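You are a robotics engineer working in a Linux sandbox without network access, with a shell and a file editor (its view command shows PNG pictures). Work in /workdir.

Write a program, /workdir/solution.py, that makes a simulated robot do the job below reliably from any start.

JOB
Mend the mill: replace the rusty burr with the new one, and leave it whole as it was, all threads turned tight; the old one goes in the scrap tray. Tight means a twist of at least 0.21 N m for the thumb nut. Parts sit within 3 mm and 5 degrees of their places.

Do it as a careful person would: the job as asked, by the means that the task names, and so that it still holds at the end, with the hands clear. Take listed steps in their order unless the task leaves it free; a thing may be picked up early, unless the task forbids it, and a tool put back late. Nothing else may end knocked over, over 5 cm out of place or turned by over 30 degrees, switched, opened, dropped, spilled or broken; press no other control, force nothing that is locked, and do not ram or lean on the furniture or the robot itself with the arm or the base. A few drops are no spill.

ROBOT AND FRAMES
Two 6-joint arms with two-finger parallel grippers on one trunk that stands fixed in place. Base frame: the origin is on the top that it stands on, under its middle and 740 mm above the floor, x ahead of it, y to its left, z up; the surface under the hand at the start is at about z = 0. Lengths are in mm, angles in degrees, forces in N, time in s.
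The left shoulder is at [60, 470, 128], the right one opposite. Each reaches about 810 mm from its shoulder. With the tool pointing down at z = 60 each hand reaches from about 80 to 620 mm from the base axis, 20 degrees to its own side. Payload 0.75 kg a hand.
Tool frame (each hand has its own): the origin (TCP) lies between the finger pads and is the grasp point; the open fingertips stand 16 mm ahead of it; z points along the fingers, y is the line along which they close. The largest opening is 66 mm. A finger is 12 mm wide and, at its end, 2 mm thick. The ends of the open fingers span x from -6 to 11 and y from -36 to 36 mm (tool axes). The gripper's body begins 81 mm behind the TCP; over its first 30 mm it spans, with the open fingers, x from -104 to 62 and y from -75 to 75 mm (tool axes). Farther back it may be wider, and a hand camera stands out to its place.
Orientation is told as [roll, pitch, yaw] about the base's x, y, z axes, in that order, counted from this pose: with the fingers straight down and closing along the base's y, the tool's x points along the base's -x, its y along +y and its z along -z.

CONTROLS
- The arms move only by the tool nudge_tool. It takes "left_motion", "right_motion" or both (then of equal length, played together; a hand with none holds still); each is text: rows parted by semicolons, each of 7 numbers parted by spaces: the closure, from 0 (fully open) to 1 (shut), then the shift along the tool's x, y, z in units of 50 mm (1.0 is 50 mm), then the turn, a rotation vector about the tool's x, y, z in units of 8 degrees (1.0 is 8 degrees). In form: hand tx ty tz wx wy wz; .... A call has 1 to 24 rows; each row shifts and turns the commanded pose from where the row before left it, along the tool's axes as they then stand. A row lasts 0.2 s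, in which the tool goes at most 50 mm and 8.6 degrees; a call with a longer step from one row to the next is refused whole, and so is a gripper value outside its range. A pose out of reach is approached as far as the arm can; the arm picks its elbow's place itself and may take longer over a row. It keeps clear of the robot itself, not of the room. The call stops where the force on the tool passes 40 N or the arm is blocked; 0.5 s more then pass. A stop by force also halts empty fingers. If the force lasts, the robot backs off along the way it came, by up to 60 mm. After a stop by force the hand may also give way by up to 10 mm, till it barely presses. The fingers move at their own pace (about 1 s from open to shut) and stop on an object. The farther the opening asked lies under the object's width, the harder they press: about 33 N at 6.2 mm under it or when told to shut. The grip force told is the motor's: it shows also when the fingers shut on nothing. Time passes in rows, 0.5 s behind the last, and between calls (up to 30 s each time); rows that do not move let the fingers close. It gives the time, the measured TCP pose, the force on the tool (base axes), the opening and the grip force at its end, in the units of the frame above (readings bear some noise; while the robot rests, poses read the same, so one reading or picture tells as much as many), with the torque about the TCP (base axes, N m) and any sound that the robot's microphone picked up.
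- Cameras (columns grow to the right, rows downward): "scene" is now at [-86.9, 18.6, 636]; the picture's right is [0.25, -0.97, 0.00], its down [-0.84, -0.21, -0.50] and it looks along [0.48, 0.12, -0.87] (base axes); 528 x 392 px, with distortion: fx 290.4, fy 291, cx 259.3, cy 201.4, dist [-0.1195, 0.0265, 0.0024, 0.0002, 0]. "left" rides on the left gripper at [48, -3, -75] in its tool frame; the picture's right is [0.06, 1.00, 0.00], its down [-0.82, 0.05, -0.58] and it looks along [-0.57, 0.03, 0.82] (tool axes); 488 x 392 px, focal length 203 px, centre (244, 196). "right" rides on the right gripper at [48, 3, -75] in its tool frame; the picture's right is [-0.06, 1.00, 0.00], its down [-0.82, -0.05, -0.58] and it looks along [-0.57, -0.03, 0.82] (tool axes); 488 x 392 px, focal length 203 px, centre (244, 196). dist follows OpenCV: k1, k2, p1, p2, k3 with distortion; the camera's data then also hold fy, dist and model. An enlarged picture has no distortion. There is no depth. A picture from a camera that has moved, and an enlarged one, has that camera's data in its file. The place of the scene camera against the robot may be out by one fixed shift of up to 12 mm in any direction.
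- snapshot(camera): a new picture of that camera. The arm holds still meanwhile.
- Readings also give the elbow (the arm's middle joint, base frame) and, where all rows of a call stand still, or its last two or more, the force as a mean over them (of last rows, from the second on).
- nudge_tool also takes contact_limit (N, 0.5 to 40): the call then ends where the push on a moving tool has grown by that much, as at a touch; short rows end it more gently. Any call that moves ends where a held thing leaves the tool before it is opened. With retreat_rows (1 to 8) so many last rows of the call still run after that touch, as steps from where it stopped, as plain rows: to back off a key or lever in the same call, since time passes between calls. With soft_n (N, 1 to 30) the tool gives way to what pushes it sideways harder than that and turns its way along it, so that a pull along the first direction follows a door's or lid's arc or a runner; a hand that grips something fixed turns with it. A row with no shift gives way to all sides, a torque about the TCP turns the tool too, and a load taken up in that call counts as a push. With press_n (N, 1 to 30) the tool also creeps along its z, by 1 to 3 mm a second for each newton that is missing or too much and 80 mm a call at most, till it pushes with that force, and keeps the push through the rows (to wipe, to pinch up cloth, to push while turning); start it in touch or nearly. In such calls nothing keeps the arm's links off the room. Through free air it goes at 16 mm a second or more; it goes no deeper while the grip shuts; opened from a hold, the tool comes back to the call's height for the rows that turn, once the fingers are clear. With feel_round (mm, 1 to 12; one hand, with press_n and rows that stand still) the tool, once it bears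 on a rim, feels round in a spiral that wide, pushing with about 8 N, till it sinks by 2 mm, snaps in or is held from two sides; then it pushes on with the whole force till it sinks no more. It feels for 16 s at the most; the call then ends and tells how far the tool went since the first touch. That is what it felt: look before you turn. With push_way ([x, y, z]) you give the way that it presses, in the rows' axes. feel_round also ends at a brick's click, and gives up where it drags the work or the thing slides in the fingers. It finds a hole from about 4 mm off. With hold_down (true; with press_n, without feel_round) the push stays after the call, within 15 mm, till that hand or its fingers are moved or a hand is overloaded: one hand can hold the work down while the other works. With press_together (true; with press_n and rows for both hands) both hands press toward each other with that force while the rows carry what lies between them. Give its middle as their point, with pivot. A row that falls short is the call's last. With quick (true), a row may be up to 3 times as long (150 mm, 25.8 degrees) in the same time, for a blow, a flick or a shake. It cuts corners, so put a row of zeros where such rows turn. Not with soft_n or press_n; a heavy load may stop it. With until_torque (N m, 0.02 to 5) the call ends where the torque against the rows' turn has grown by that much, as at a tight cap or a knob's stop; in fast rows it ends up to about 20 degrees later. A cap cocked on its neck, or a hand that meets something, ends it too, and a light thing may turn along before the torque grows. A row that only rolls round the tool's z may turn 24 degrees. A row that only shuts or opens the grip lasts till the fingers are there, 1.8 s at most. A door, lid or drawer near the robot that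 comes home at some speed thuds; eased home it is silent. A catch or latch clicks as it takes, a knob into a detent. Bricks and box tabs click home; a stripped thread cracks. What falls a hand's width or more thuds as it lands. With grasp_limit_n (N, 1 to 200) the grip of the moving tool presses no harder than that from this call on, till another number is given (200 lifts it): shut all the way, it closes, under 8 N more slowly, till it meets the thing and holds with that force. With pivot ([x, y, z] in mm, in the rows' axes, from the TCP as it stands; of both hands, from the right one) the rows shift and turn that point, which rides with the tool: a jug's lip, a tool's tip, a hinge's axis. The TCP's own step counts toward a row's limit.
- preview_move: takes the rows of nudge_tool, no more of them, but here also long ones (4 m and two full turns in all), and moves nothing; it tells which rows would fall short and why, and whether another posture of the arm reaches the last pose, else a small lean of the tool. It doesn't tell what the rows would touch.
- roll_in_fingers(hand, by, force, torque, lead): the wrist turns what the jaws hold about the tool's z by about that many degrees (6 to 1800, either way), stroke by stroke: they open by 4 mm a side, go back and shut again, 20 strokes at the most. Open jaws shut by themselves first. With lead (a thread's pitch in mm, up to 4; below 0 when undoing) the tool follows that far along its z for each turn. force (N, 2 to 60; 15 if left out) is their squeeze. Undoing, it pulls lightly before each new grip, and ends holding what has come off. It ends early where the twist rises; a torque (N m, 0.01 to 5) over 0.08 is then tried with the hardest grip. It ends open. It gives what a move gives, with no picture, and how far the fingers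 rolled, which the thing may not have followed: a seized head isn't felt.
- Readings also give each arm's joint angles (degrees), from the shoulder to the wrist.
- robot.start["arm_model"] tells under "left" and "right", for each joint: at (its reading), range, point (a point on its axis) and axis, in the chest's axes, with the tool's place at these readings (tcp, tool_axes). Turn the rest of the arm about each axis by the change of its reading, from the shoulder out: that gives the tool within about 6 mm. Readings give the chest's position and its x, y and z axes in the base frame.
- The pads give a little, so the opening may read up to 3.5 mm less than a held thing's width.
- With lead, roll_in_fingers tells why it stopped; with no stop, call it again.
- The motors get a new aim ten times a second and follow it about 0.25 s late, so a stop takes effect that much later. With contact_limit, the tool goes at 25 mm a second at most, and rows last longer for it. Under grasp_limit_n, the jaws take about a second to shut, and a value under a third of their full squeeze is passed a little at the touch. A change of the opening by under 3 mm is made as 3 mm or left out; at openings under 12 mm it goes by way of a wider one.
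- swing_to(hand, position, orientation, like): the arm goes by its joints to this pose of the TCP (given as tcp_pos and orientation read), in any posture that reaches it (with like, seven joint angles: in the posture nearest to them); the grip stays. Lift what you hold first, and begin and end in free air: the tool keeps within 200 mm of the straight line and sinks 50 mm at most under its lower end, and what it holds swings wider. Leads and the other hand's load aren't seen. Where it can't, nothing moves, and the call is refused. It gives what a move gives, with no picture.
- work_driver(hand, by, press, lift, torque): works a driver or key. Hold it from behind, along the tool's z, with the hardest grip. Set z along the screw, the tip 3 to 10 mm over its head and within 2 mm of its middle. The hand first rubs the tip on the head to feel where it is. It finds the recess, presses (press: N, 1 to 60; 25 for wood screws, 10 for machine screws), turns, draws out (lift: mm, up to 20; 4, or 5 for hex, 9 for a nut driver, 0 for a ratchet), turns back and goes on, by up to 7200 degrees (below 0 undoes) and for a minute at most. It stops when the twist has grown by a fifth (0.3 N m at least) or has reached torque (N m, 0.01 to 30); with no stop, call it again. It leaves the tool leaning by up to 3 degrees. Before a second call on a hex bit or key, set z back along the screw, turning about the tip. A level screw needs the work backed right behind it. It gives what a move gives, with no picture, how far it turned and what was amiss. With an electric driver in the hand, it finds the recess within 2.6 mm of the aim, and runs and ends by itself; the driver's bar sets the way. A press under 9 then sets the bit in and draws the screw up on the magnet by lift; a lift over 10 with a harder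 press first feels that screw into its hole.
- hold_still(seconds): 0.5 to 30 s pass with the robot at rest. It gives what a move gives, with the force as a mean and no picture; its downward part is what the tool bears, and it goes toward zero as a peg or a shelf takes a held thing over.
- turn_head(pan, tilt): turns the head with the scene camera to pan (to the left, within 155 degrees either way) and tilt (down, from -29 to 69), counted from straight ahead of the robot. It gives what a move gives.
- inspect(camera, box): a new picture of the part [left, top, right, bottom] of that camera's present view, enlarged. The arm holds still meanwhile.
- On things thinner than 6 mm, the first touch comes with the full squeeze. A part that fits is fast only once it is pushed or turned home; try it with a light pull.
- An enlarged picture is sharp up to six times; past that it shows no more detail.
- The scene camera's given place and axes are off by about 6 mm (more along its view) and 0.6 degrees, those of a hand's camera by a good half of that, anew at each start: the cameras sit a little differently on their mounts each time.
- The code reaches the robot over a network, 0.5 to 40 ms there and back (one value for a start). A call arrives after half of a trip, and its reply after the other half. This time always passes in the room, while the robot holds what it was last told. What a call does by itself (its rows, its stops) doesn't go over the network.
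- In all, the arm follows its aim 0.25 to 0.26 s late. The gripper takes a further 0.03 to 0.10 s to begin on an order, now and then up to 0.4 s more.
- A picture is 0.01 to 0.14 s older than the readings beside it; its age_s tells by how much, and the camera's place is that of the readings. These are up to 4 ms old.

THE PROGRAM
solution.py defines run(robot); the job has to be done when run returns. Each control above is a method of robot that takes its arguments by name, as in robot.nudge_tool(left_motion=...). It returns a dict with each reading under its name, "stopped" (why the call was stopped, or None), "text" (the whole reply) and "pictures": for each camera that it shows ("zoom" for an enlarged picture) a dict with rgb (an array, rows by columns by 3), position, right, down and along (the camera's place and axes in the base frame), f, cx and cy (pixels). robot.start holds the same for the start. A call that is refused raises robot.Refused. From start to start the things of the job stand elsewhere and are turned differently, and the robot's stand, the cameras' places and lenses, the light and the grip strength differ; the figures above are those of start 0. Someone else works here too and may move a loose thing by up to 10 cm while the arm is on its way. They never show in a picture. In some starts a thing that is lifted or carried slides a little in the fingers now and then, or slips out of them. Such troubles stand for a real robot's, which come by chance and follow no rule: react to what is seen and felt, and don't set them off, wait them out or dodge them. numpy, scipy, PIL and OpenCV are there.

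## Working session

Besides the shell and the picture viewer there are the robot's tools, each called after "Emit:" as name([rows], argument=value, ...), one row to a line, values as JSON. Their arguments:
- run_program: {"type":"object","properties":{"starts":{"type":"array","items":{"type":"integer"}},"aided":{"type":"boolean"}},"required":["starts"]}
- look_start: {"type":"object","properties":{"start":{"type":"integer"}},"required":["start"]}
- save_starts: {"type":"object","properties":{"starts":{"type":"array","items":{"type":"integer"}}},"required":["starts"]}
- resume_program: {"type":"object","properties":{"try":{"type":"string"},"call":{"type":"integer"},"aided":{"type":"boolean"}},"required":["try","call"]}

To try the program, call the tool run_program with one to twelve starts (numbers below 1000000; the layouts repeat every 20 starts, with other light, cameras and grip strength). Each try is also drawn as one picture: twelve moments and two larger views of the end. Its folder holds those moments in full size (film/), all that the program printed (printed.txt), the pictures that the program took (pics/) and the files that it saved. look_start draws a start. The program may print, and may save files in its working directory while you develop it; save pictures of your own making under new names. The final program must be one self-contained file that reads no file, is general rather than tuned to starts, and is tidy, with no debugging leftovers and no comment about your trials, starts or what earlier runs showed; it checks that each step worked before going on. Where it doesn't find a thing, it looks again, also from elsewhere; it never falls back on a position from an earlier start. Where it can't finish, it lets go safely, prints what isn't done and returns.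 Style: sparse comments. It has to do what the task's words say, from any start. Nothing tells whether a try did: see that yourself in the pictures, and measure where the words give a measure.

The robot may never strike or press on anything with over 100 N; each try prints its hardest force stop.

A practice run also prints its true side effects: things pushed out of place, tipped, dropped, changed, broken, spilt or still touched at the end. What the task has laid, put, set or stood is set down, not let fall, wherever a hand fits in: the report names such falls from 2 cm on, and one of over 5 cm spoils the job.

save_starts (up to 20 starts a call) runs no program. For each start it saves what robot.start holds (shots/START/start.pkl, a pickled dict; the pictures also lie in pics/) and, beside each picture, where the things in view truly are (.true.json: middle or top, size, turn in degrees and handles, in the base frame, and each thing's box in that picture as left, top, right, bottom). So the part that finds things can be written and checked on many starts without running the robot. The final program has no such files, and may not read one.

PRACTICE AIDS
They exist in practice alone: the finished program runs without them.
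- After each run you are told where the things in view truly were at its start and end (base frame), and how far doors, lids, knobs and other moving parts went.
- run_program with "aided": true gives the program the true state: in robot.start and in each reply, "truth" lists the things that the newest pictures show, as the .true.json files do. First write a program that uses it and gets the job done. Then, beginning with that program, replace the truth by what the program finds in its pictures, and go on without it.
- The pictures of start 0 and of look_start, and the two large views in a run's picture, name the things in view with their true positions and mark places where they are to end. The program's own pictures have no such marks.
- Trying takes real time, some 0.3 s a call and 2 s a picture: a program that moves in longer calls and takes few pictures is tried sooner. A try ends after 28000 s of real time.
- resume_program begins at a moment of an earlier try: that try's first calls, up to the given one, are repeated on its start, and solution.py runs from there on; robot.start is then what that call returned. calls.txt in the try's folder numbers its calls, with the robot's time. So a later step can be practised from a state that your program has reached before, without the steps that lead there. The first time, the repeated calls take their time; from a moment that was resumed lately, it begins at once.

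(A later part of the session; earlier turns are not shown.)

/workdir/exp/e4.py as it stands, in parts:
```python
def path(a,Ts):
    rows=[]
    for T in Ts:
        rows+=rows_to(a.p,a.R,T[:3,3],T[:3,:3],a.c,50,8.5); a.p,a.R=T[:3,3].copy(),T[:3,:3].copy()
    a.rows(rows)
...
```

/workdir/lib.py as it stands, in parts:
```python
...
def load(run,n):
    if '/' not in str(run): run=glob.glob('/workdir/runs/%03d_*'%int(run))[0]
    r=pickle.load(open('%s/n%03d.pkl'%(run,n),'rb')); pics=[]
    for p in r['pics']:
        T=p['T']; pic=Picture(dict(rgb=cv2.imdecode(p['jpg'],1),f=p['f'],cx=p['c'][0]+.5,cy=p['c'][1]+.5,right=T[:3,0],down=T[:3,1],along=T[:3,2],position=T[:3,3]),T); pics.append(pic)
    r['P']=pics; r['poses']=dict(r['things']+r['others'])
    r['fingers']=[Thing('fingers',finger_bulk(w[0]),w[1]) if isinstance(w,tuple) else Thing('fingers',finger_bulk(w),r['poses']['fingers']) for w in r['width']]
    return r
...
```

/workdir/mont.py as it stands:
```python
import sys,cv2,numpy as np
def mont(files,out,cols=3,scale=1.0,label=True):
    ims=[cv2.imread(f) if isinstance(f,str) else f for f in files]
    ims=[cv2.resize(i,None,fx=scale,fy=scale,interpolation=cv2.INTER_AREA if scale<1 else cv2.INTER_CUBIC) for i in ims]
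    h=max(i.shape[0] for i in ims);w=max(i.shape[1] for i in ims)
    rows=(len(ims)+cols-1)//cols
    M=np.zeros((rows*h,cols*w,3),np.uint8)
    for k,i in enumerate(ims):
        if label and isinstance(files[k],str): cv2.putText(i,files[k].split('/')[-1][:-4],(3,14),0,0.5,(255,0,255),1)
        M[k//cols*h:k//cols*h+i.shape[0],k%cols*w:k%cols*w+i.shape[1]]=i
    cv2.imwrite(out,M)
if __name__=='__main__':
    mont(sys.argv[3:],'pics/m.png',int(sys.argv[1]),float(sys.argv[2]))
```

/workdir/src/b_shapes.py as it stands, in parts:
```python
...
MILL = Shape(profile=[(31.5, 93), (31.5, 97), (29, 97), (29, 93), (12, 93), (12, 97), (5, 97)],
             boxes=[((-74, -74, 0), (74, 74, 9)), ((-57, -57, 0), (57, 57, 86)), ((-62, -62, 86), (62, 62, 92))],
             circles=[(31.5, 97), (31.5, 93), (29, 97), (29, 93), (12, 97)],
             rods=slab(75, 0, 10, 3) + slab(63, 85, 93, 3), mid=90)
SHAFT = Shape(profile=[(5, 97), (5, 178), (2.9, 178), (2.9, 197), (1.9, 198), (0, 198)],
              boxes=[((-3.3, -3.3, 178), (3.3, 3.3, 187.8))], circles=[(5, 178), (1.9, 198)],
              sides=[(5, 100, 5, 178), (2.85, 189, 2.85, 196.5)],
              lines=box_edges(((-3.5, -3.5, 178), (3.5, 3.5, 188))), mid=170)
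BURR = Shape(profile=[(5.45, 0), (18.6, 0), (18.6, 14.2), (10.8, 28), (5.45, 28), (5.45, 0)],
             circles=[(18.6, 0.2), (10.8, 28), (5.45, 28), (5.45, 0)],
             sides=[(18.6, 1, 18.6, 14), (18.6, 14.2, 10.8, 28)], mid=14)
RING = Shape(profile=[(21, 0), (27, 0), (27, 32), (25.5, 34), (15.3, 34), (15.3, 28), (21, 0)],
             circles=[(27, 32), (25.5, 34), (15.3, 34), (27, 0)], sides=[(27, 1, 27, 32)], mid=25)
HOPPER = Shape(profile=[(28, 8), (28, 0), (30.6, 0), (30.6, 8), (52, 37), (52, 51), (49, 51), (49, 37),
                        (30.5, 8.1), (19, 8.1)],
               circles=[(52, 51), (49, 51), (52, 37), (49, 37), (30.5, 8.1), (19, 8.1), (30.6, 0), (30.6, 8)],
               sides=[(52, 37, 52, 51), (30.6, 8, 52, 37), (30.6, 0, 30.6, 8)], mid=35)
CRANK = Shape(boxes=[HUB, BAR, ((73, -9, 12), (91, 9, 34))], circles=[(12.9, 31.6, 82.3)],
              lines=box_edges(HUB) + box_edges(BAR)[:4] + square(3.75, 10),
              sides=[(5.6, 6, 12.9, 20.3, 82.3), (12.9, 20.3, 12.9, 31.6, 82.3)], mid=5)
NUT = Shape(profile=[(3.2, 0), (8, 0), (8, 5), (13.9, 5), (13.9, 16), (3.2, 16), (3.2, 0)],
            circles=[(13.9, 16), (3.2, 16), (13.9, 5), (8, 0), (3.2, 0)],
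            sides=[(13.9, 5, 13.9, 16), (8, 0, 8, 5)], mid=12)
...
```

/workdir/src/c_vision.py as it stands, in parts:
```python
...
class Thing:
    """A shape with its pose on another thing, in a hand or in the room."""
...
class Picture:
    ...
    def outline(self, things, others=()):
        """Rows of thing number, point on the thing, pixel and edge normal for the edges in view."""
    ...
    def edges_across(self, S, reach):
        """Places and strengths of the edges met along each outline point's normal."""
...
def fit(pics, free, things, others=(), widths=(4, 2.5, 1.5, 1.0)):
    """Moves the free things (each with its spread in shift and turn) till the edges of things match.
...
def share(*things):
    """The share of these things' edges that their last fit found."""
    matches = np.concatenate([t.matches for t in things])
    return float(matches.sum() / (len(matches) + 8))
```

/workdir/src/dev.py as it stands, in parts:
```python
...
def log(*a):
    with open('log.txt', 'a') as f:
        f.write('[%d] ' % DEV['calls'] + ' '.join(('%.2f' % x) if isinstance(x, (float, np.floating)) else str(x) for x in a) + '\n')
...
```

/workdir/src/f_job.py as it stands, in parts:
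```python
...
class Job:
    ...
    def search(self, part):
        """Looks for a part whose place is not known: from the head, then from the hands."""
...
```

```bash
cd /workdir && cat > t12.py <<'E'
import re,glob,sys,numpy as np
np.set_printoptions(precision=1,suppress=True,linewidth=200)
for run in sorted(glob.glob(sys.argv[1])):
    rows=[]
    for l in open(run+'/log.txt'):
        l=re.sub(r'\s+',' ',l.rstrip()).replace('[ ','[').replace(' ]',']')
        m=re.match(r'\[(\d+)\] \. (\w) ([\d.]+) \[([^\]]*)\] \[([^\]]*)\] F \[([^\]]*)\] tw \S+ w (\S+) (\S+)',l)
        if m: rows.append(dict(n=int(m[1]),p=np.array(m[4].split(),float),F=np.array(m[6].split(),float),w=float(m[7]),g=float(m[8]),M=None)); continue
        m=re.search(r' miss \[([^\]]*)\]',l)
        if m and rows: rows[-1]['M']=np.array(m[1].split(),float); continue
        m=re.search(r'TRUTH (new burr|rusty burr|ring burr|hopper)',l)
        if m and len(rows)>5 and rows[-1]['g']>20 and rows[-2]['g']<5 and 'done' not in rows[-1]:
            rows[-1]['done']=1
            k=len(rows)-2
            while rows[k]['p'][2]<rows[-1]['p'][2]+8: k-=1
            if run.endswith('9') and 400<rows[-1]['n']<1000: continue
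            print(run[-7:],rows[-1]['n'],m[1][:4],'z%.0f'%rows[-1]['p'][2],'F0',rows[k]['F'],*['| M%s F%s'%(r['M'][:3],r['F']) for r in rows[k+1:-1] if r['M'] is not None],'| grip',rows[-1]['F'],rows[-1]['w'])
E
python3 t12.py 'runs/030*' | sed 's/\s\+/ /g; s/\[ /[/g' | cut -c1-220
```

```text
start12 146 hopp z171 F0 [8.5 12.2 3.6] | M[-0.4 0.2 2. ] F[5.2 8.6 2. ] | M[-1. -0.1 -3.6] F[-2.2 -4. -1.8] | M[-0.1 -1.2 -3.3] F[-4.7 -6.3 -3.6] | grip [-4.8 -5.3 0. ] 3.7
start12 177 ring z122 F0 [-1.1 -2.5 1.7] | M[0.3 -0.1 1. ] F[0.1 1.5 3.1] | grip [1.8 2.8 8.4] 53.3
start12 212 rust z117 F0 [3.8 7.2 -1.8] | M[-0.7 0.2 0.5] F[0. 0. 4.1] | grip [1.2 0.9 6.5] 37.4
start12 265 new z25 F0 [0.8 -0.1 3.9] | M[-0. 0.1 -0.9] F[0.5 -0.7 2.9] | grip [-0.7 0.8 1.7] 37.4
_start2 138 hopp z172 F0 [-4.2 -9.6 -5.5] | M[0.1 0.7 1.8] F[0.3 1.1 3.3] | grip [1.2 1.5 3.7] 2.0
_start2 171 ring z120 F0 [-0.1 0.8 3.6] | M[1.3 -0.1 0.1] F[-0.1 0.1 2.9] | M[-0.6 0.1 -1. ] F[2. 5.8 -2.1] | grip [1. 4.6 0.3] 52.9
_start2 205 rust z116 F0 [1.2 -0.7 3.8] | M[-0.5 -0.6 0.5] F[0.2 0.8 2.6] | grip [-0.6 -2.1 3.9] 36.4
_start2 224 rust z116 F0 [1.2 0.8 2.8] | M[-0.4 1.6 0.6] F[0.3 0.2 3.3] | M[0.6 0.7 -0.8] F[3.3 7.6 -2.6] | grip [2.8 9. 0.2] 35.9
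_start2 277 new z25 F0 [-1.1 1.9 -3. ] | M[0.7 0.7 -0.1] F[0.7 -0.2 2.8] | M[-0.7 0.2 -1.5] F[3.4 -4.1 -1.7] | grip [1.7 -2.7 -0.6] 36.6
_start2 299 new z21 F0 [-6. 4.5 1. ] | M[0.6 0. 0.5] F[1.2 -1. 3.7] | grip [0.2 -0.8 6.4] 35.9
_start2 356 ring z27 F0 [-3.2 -1.3 1.8] | M[-0.7 0.1 -0.2] F[-0.9 0.4 5. ] | grip [-1.6 -0.2 1.2] 52.5
_start2 405 hopp z51 F0 [8.2 0.9 -1.6] | M[0.8 0.8 -0.1] F[0.2 -0.5 2.5] | M[-0.3 1.1 0.7] F[8.9 1.4 -1.8] | M[-0.5 1.4 -0.2] F[0.2 -0.1 3.7] | grip [-1.2 0.6 6.9] 2.7
_start3 147 hopp z171 F0 [7.1 -11.7 3.6] | M[-0.8 1.5 0.3] F[2.2 -1.3 3.5] | M[-1. 0. -0.3] F[-5.5 9. -3.7] | grip [-4.8 7.4 -0.6] 1.2
_start3 167 hopp z170 F0 [-5.1 8.4 -3.2] | M[-1.9 -1.1 0.9] F[1.1 -1.6 3.8] | M[-0.1 0.2 -1.7] F[-0.9 1.5 0.6] | grip [0.1 -0.2 5.7] 4.3
_start3 202 ring z120 F0 [0.4 -0.4 3.6] | M[0.1 1.2 1.1] F[0. -0.2 3.3] | M[0.3 0.2 -0.8] F[-3.4 4.8 -1. ] | grip [-0.6 2.3 0.4] 52.8
_start3 235 rust z115 F0 [1. -0.6 4.7] | M[-1.1 0.1 -0.4] F[0.6 -0.3 3.9] | M[-0.2 -0.8 -0.3] F[-2.6 3.7 1.5] | grip [-4.6 5.2 0. ] 37.4
_start3 266 new z27 F0 [4.3 -3.2 -3.5] | M[0.2 0.5 -0.6] F[-1.1 -0.6 4.5] | grip [-2. 4. 6.1] 37.0
_start3 293 new z27 F0 [-2.2 1. 2. ] | M[1.4 1.3 -0.4] F[1.3 -1.6 1.7] | M[-0.3 -1.1 3.5] F[4.7 -5.1 -2.3] | M[-0.8 -0.2 -1.2] F[1.1 0.7 2.7] | grip [0.2 -0.1 3.9] 35.8
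_start3 351 ring z28 F0 [-0.3 0. -6.8] | M[-1.1 2.7 -1.4] F[-0.4 -0.1 4.6] | M[0.4 1.1 -1.2] F[-1.6 5.3 -1.1] | M[1.2 -0.6 0.8] F[1.5 -6.1 -1.5] | grip [2.6 -5.6 0.8] 53.8
_start3 394 hopp z51 F0 [7.8 -0.9 -0.8] | M[-1.1 0.1 0.1] F[1.2 0.2 4.2] | M[0.2 0.3 -0.4] F[-6.5 0.8 0.6] | grip [-4.3 0.5 0.3] 2.4
_start5 139 hopp z170 F0 [0.1 -2.3 3.5] | M[0.4 0.4 1.1] F[0.9 -1.7 3.7] | grip [-0.4 3.7 1.4] 3.5
_start5 170 ring z118 F0 [0.2 -0.8 3.4] | M[0.4 0.2 -0.7] F[0.1 -0.6 2.7] | grip [-0.4 2.3 2.5] 52.8
_start5 227 rust z117 F0 [-0.9 -4.6 0. ] | M[-0.1 -0.1 0.4] F[-0.6 1.6 3.8] | grip [0.2 2. 7.8] 37.1
_start5 263 new z28 F0 [2.4 0.2 4.1] | M[0.8 0.5 0.8] F[0.1 -0.9 3.7] | grip [-1.6 1.4 4.1] 36.8
_start5 314 ring z28 F0 [-0.7 4.6 -1.6] | M[0.7 0.2 0.5] F[1.5 -0.1 4.5] | grip [1.3 -0.8 4.7] 53.4
_start5 359 hopp z51 F0 [1.2 0.4 2.8] | M[-0.2 0. -0.5] F[0.9 0.5 3. ] | grip [0. 1.4 5.9] 2.6
_start7 141 hopp z171 F0 [7.7 11.5 3.3] | M[-0.1 0.1 1.3] F[0.2 0.5 2.8] | grip [-2. -3.6 0.7] 2.0
_start7 173 ring z121 F0 [0.1 0.4 1.9] | M[-0.8 0.3 -0.3] F[-0.5 -0.5 2. ] | grip [-1.6 -2. 5.2] 52.8
_start7 206 rust z116 F0 [-1. -0.4 1.8] | M[0.9 -0.6 -0.1] F[0.2 -0.1 2.6] | M[0.3 -0.4 -0.2] F[-2.4 -3.7 1.5] | grip [-2. -4.1 1.7] 36.6
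_start9 146 hopp z171 F0 [1.5 -2.4 3. ] | M[-0.5 1.1 -1.2] F[1.3 -2.6 4.2] | M[-0.3 -0.2 -0.5] F[-3.7 9.7 -3.1] | grip [-2.4 8.4 -0.3] 2.5
_start9 178 ring z120 F0 [0.4 -1.7 3.1] | M[-0.5 0.5 1.1] F[0.3 -0.4 3.5] | grip [-0.9 1.2 3.3] 52.7
_start9 212 rust z115 F0 [-0.4 -0.5 3. ] | M[0.7 -0.6 -0.1] F[0.8 -0.1 3.3] | grip [-0.9 2.5 4.6] 37.0
_start9 244 rust z19 F0 [0.5 0.4 -5. ] | M[-0.8 1. -0.5] F[-2.5 2.1 4.1] | M[-0.4 0.3 -0.5] F[-7.7 4.7 4.3] | grip [-6. 3. 2.8] 37.0
_start9 285 new z19 F0 [-4.1 2.7 -0.1] | M[0.1 -0.1 0.7] F[0.9 -0.4 2.1] | grip [1.7 -0.9 0.9] 35.7
_start9 337 ring z26 F0 [0.6 -5.8 -2.1] | M[-0. 0.7 -0.1] F[-0.1 -2.5 3.4] | grip [0.8 -0.7 4.8] 52.7
_start9 382 ring z120 F0 [3.4 -8.6 -0.1] | M[0.7 -0.3 -0.5] F[0.9 -1.6 3.1] | grip [-1.6 2.5 4.9] 52.5
_start9 1035 hopp z51 F0 [1.2 3.8 0.4] | M[-0.1 -0.6 -0.3] F[0.1 -0.4 3.8] | grip [0.3 0.1 6.1] 4.2
```

```bash
cd /workdir && grep -h " held " runs/029_start0/log.txt runs/030_*/log.txt | sed 's/\s\+/ /g; s/\[ /[/g' | awk '{ if ($0 ~ /ring burr 0.[789]/ && c++>8) next; print }' | cut -c1-110 | head -120
```

```text
[98] held thumb nut 0.84 [0.21 -0.03 1.95 0.14 0.17 0. ] at [2.66 -0.03 20.29]
[127] held crank 0.80 [0.01 -0.03 -0.29 -0.58 -0.94 -0.28] at [2.96 -0.03 17.7 ]
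[159] held hopper 0.74 [-1.45 0.5 0.49 0.18 -0.42 0. ] at [2.37 51. 53.64]
[227] held ring burr 0.84 [-0.31 0.08 0.76 -0.03 -0.51 0.02] at [11.44 0.08 25.82]
[263] held rusty burr 0.84 [-0.41 0.11 0.24 -0.17 0.41 0.11] at [7.37 0.11 17.44]
[301] held new burr 0.81 [0.48 -0.01 0.38 -0.23 -0.01 0.15] at [8.15 -0.01 17.1 ]
[304] held new burr 0.77 [-0. 0.02 0.03 -0.01 0.06 0. ] at [8.15 0.01 17.13]
[324] held new burr 0.83 [0.62 -0.02 -0.88 0.06 3.68 -0.03] at [8.77 -0.01 16.25]
[332] held new burr 0.83 [-0.01 0.04 0. -0.1 -0.01 0.07] at [8.76 0.04 16.25]
[340] held new burr 0.83 [0.09 -0.03 -0.06 0.08 0.16 -0.06] at [8.85 0. 16.19]
[348] held new burr 0.82 [-0.14 -0.03 -0.01 0.02 -0.38 -0.02] at [8.71 -0.03 16.18]
[379] held ring burr 0.81 [-0.19 -0.04 0.49 0.06 0.01 -0.03] at [13.25 -0.04 26.59]
[396] held ring burr 0.85 [-0.04 0.04 0.03 -0.02 -0.12 0.01] at [13.21 -0. 26.62]
[421] held hopper 0.70 [-0.61 -3.4 3.83 4.69 -0.34 0. ] at [1.1 47.1 56.43]
[432] held hopper 0.71 [-0.04 0.38 1.13 0.14 -0.07 -0. ] at [1.06 47.49 57.55]
[457] held crank 0.81 [-0.36 -0.09 -0.11 0.21 0.43 0.55] at [2.23 -0.09 16.09]
[461] held crank 0.81 [-0.15 0.06 0.25 -0.46 -0.08 -0. ] at [2.07 -0.03 16.34]
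[490] held thumb nut 0.82 [-0.2 0.18 -0.37 -0.57 0.51 -0. ] at [1.71 0.18 16.61]
[493] held thumb nut 0.81 [0.06 -0.09 -0.04 0.26 0.14 -0. ] at [1.77 0.09 16.57]
[95] held thumb nut 0.83 [-0.1 -0.08 0.34 0.14 0.05 -0. ] at [2.51 -0.08 18.56]
[126] held crank 0.82 [-0.12 -0.13 0.11 1.26 -0.47 0.17] at [3.18 -0.13 15.68]
[159] held hopper 0.68 [0.9 -6.88 7.42 8.87 -1.29 0.75] at [3.89 43.62 59.21]
[191] held ring burr 0.78 [-1.28 -0.22 0.85 0.36 -1.1 -0.17] at [12.65 -0.22 25.94]
[229] held rusty burr 0.85 [-0.66 -0.22 0.07 0.39 -0.92 -0.25] at [7.28 -0.22 18.66]
[271] held new burr 0.87 [-1.03 0.25 -0.35 -0.42 -0.18 0.27] at [6.66 0.25 16.74]
[275] held new burr 0.83 [0.05 -0.03 -0.07 0.06 0.03 -0.04] at [6.7 0.22 16.67]
[86] held thumb nut 0.84 [0.29 -0.13 0.08 0.78 0.24 -0. ] at [3.41 -0.13 18.2 ]
[119] held crank 0.84 [-0.21 0.08 0.13 0.18 -0.82 0.13] at [3.06 0.08 16.03]
[151] held hopper 0.69 [1.85 0.89 -0.4 -0.96 -0.24 -0.25] at [5.9 51.39 53.37]
[186] held ring burr 0.86 [-1.38 0.06 0.63 -0.52 -3.57 0.22] at [10.34 0.06 24.85]
[208] . r 345.90 [206.16 -17.55 143.65] [2.7 -32.7 73. ] F [0.8 -0.6 -1.8] tw 0.03 w 9.70 32.70 stopped in row
[208] TROUBLE Slip stopped in row 6 (right hand): the held thing left the tool; the commanded pose is now the 
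[241] held rusty burr 0.89 [0.56 0.04 0.24 -0.2 0.53 0.13] at [8.38 0.04 17.54]
[278] . l 443.70 [361.44 188.3 53.15] [0.1 -11.1 0.6] F [1.4 -0.4 0.6] tw 0.06 w 0.00 23.40 stopped in row 6 (
[278] TROUBLE Slip stopped in row 6 (left hand): the held thing left the tool; the commanded pose is now the m
[304] held new burr 0.74 [-0.69 -0.17 0.6 0.53 -0.67 -0.35] at [7.65 -0.17 18.61]
[307] held new burr 0.73 [0.06 -0.03 -0.06 0.11 0.06 -0.07] at [7.71 -0.2 18.56]
[361] held ring burr 0.80 [0.14 -0. 0.03 -0.12 -0.02 0.05] at [11.41 -0. 24.65]
[379] held ring burr 0.84 [-0.01 -0.02 -0.02 0.03 -0.01 -0.01] at [11.4 -0.02 24.62]
[410] held hopper 0.60 [2.33 0.27 -0.74 -0.63 -0.64 -0.67] at [5.05 50.77 51.89]
[424] held hopper 0.62 [0.1 0.13 0.96 0.23 -0.11 0. ] at [5.15 50.89 52.85]
[451] held crank 0.83 [-0.52 0.09 1.15 0.1 -0.22 0.37] at [2.06 0.09 17.36]
[454] held crank 0.80 [-0.11 -0.05 0.17 0.28 -0.11 -0.02] at [1.96 0.04 17.53]
[497] held thumb nut 0.82 [0.14 -0.06 -0.05 0.59 0.79 -0. ] at [3.13 -0.06 17.54]
[501] held thumb nut 0.76 [0.05 0. -0.1 -0.01 0. 0. ] at [3.18 -0.06 17.44]
[92] held thumb nut 0.80 [-0.65 0.04 -0.1 -0.16 -0.41 -0. ] at [1.96 0.04 16.44]
[123] held crank 0.84 [-0.49 -0. 0.26 -0.3 0.07 -0.41] at [2.22 -0. 16.19]
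[181] held hopper 0.57 [1.82 -3.92 5.66 5.6 -0.24 -0.01] at [4.84 46.58 57.26]
[216] held ring burr 0.79 [-0.61 0.24 0.39 -0.27 -0.33 0.13] at [11.81 0.24 24.67]
[251] held rusty burr 0.84 [-0.65 0.08 0.66 0.16 0.19 -0.1 ] at [7.42 0.08 17.87]
[268] . l 369.20 [254.15 282.55 176.3 ] [-2.3 -29.6 -27. ] F [-0.2 1. 0.3] tw -0.02 w 0.00 25.60 stopped in ro
[268] TROUBLE Slip stopped in row 6 (left hand): the held thing left the tool; the commanded pose is now the m
[297] held new burr 0.85 [-1.64 -0. 1. 0.41 -0.31 -0.27] at [4.77 -0. 18.22]
[300] held new burr 0.84 [-0.06 0.02 -0.01 -0.03 -0.16 0.02] at [4.71 0.01 18.21]
[355] held ring burr 0.83 [-0.2 0.05 1.16 -0.14 0.01 0.07] at [13.2 0.05 26.52]
[399] held hopper 0.49 [-3.38 -2.09 6.05 2.15 3.14 2.09] at [0.38 48.41 58.87]
[414] held hopper 0.61 [-0.17 -0.53 -1.28 2.16 -4.02 -1.09] at [0.21 47.88 57.59]
[442] held crank 0.81 [-0.54 -0.01 0.61 -0.08 -0. 0.7 ] at [1.52 -0.01 15.2 ]
[445] held crank 0.80 [-0.02 -0. 0.06 0.12 0.14 -0.02] at [1.5 -0.01 15.27]
[480] held thumb nut 0.82 [0.24 0.01 -0.25 -0.04 0.54 0. ] at [2.99 0.01 18.03]
[484] held thumb nut 0.76 [-0.02 0.07 -0.22 -0.33 -0.35 0. ] at [2.97 0.08 17.81]
[90] held thumb nut 0.83 [0.24 -0.07 -0.33 0.11 -0.37 -0. ] at [2.63 -0.07 17.55]
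[121] held crank 0.80 [0.2 -0.02 0.23 -0.14 -0.12 -0.13] at [3.35 -0.02 17.29]
[151] held hopper 0.66 [1.58 1.34 0.47 -1.2 -2.6 -1.77] at [3.4 51.84 52.29]
[246] held rusty burr 0.85 [0. 0.08 0.63 -0.11 -0.19 0.07] at [7.67 0.08 18.29]
[267] held new burr 0.82 [-0.9 0.15 0.39 -0.19 -0.34 0.13] at [6.6 0.15 19.35]
[270] held new burr 0.84 [0.07 0.03 -0.04 -0.01 0.08 0. ] at [6.66 0.18 19.31]
[364] held hopper 0.67 [4. -2.23 1.53 2.31 0.04 -0.64] at [6.74 48.27 53.95]
[377] held hopper 0.62 [-0.01 0.29 1.59 0.38 -0.21 -0.01] at [6.73 48.56 55.54]
[405] held crank 0.74 [-0.17 -0.08 0.29 0.58 -0.13 -0.15] at [2.01 -0.08 15.76]
[408] held crank 0.76 [-0.07 0.08 0.11 -0.65 -0.03 0.05] at [1.94 0.01 15.87]
[444] held thumb nut 0.84 [0.38 -0. -0.23 -0.3 0.39 0. ] at [2.98 -0. 17.7 ]
[447] held thumb nut 0.80 [0.03 0.01 -0.04 -0.05 -0.01 0. ] at [3. 0.01 17.66]
[88] held thumb nut 0.83 [0.43 -0.08 0.07 0.45 0.13 -0. ] at [3.29 -0.08 18.96]
[122] held crank 0.79 [-0.23 -0.11 0.98 -0.3 -0.5 0.17] at [3.26 -0.11 16.57]
[154] held hopper 0.66 [2.42 1.04 -1.14 -1.65 -0.02 -0. ] at [6. 51.54 51.99]
[223] held rusty burr 0.87 [-1.4 0.04 1.24 -0.11 0.35 0.07] at [6.01 0.04 19.12]
[95] held thumb nut 0.82 [-0.48 0.12 0.18 -0.43 0.11 0. ] at [2.66 0.12 17.93]
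[127] held crank 0.82 [-0.38 0.02 0.93 -0.37 -0.2 -0.19] at [3.47 0.02 16.31]
[159] held hopper 0.70 [-0.96 0.45 -0.3 -0.69 -0.44 -0. ] at [1.7 50.95 52.4 ]
[227] held rusty burr 0.82 [-0.15 0.07 0.13 -0.02 -0.07 0.02] at [8.34 0.07 16.74]
[251] held rusty burr 0.84 [-1.55 0.06 0.8 0.16 -1.09 -0.12] at [5.98 0.06 18.35]
[289] held new burr 0.80 [-0.94 -0.06 0.11 0.66 -0.47 -0.42] at [5.45 -0.06 18.73]
[292] held new burr 0.81 [0.06 -0.08 -0.08 0.07 -0.02 -0.04] at [5.51 -0.14 18.66]
[504] held ring burr 0.25 [0. 0. 0. 0. 0. 0.] at [9.66 0. 22.1 ]
[524] held ring burr 0.35 [9.38 -0.34 12.21 -0.3 0.03 -0.05] at [19.04 -0.34 34.31]
[1040] held hopper 0.51 [-0.28 -4.5 1.73 5.37 -0.25 0.02] at [2.96 46. 53.95]
[1053] held hopper 0.60 [-0.26 1.13 4.54 0.5 -0.14 -0.01] at [2.7 47.13 58.5 ]
[1080] held crank 0.77 [-0.04 -0.03 -0.36 -0.24 0.47 1.03] at [2.63 -0.03 14.86]
[1084] held crank 0.76 [-0.01 -0.02 -0.04 0.04 -0.14 -0.03] at [2.62 -0.05 14.82]
[1116] held thumb nut 0.82 [0.32 0.04 -0.37 -0.14 0.77 -0. ] at [2.33 0.04 17.18]
[1120] held thumb nut 0.79 [0.01 -0.05 -0.07 0.14 -0.05 -0. ] at [2.35 -0.02 17.11]
```

```bash
cd /workdir && cat > t13.py <<'E'
from lib import *
import collections
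SH={'mill':MILL,'shaft':SHAFT,'rusty burr':BURR,'new burr':BURR,'ring burr':RING,'hopper':HOPPER,'crank':CRANK,'thumb nut':NUT}
acc=collections.defaultdict(list); files=[]
for run in sorted(glob.glob('runs/030_*')):
  for p in sorted(glob.glob(run+'/n*.pkl')):
    k=int(os.path.basename(p)[1:4]); r=pickle.load(open(p,'rb'))
    names=[n for n,_ in r['things']]
    if r['tag'] not in('sight','locate','inspect') or 'hopper' not in names or 'crank' in names: continue
    r=load(run,k); h=Thing('hopper',HOPPER,dict(r['things'])['hopper'])
    others=[Thing(n,SH[n],T) for n,T in r['others'] if n in SH and n!='hopper']+r['fingers']
    fit(r['P'],{h:[1,1,1,1,1,0]},[h],others,(1.5,1,1))
    files.append((round(share(h),2),run,k,r['tag']))
    for pic in r['P']:
        S=pic.outline([h],others); at,st=pic.edges_across(S,6)
        like=(st*np.exp(-.5*at**2)); off=at[np.arange(len(at)),(st*np.exp(-.5*(at/3)**2)).argmax(1)]
        for row,l,o in zip(S,like.max(1),off):
            key=(round(np.hypot(row[1],row[2]),1),round(row[3],1))
            acc[key if key in HOPPER.circles else 'side%d'%np.digitize(row[3],[8,37])].append((l,o))
for k,v in acc.items(): v=np.array(v); print(k,len(v),v[:,0].mean().round(2),np.median(v[:,1]).round(2),np.median(abs(v[:,1])).round(2))
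print(sorted(files)[:8])
E
python3 t13.py
```

```text
(np.float64(52.0), np.float64(51.0)) 4853 0.75 -0.09 0.46
(np.float64(49.0), np.float64(51.0)) 4888 0.76 0.21 0.38
(np.float64(52.0), np.float64(37.0)) 1764 0.51 -0.87 1.1
(np.float64(49.0), np.float64(37.0)) 3331 0.56 -0.02 0.77
(np.float64(30.5), np.float64(8.1)) 3760 0.8 -0.08 0.45
(np.float64(19.0), np.float64(8.1)) 2764 0.73 -0.05 0.52
(np.float64(30.6), np.float64(8.0)) 3806 0.77 0.08 0.47
side2 486 0.76 -0.07 0.51
side0 2 0.61 -0.42 0.55
(np.float64(30.6), np.float64(0.0)) 86 0.73 -0.24 0.4
side1 44 0.62 0.25 0.86
[(0.53, 'runs/030_start3', 48, 'sight'), (0.58, 'runs/030_start3', 21, 'inspect'), (0.59, 'runs/030_start3', 51, 'inspect'), (0.59, 'runs/030_start5', 45, 'inspect'), (0.6, 'runs/030_start2', 53, 'sight'), (0.61, 'runs/030_start9', 111, 'sight'), (0.62, 'runs/030_start2', 52, 'sight'), (0.62, 'runs/030_start5', 43, 'sight')]
```

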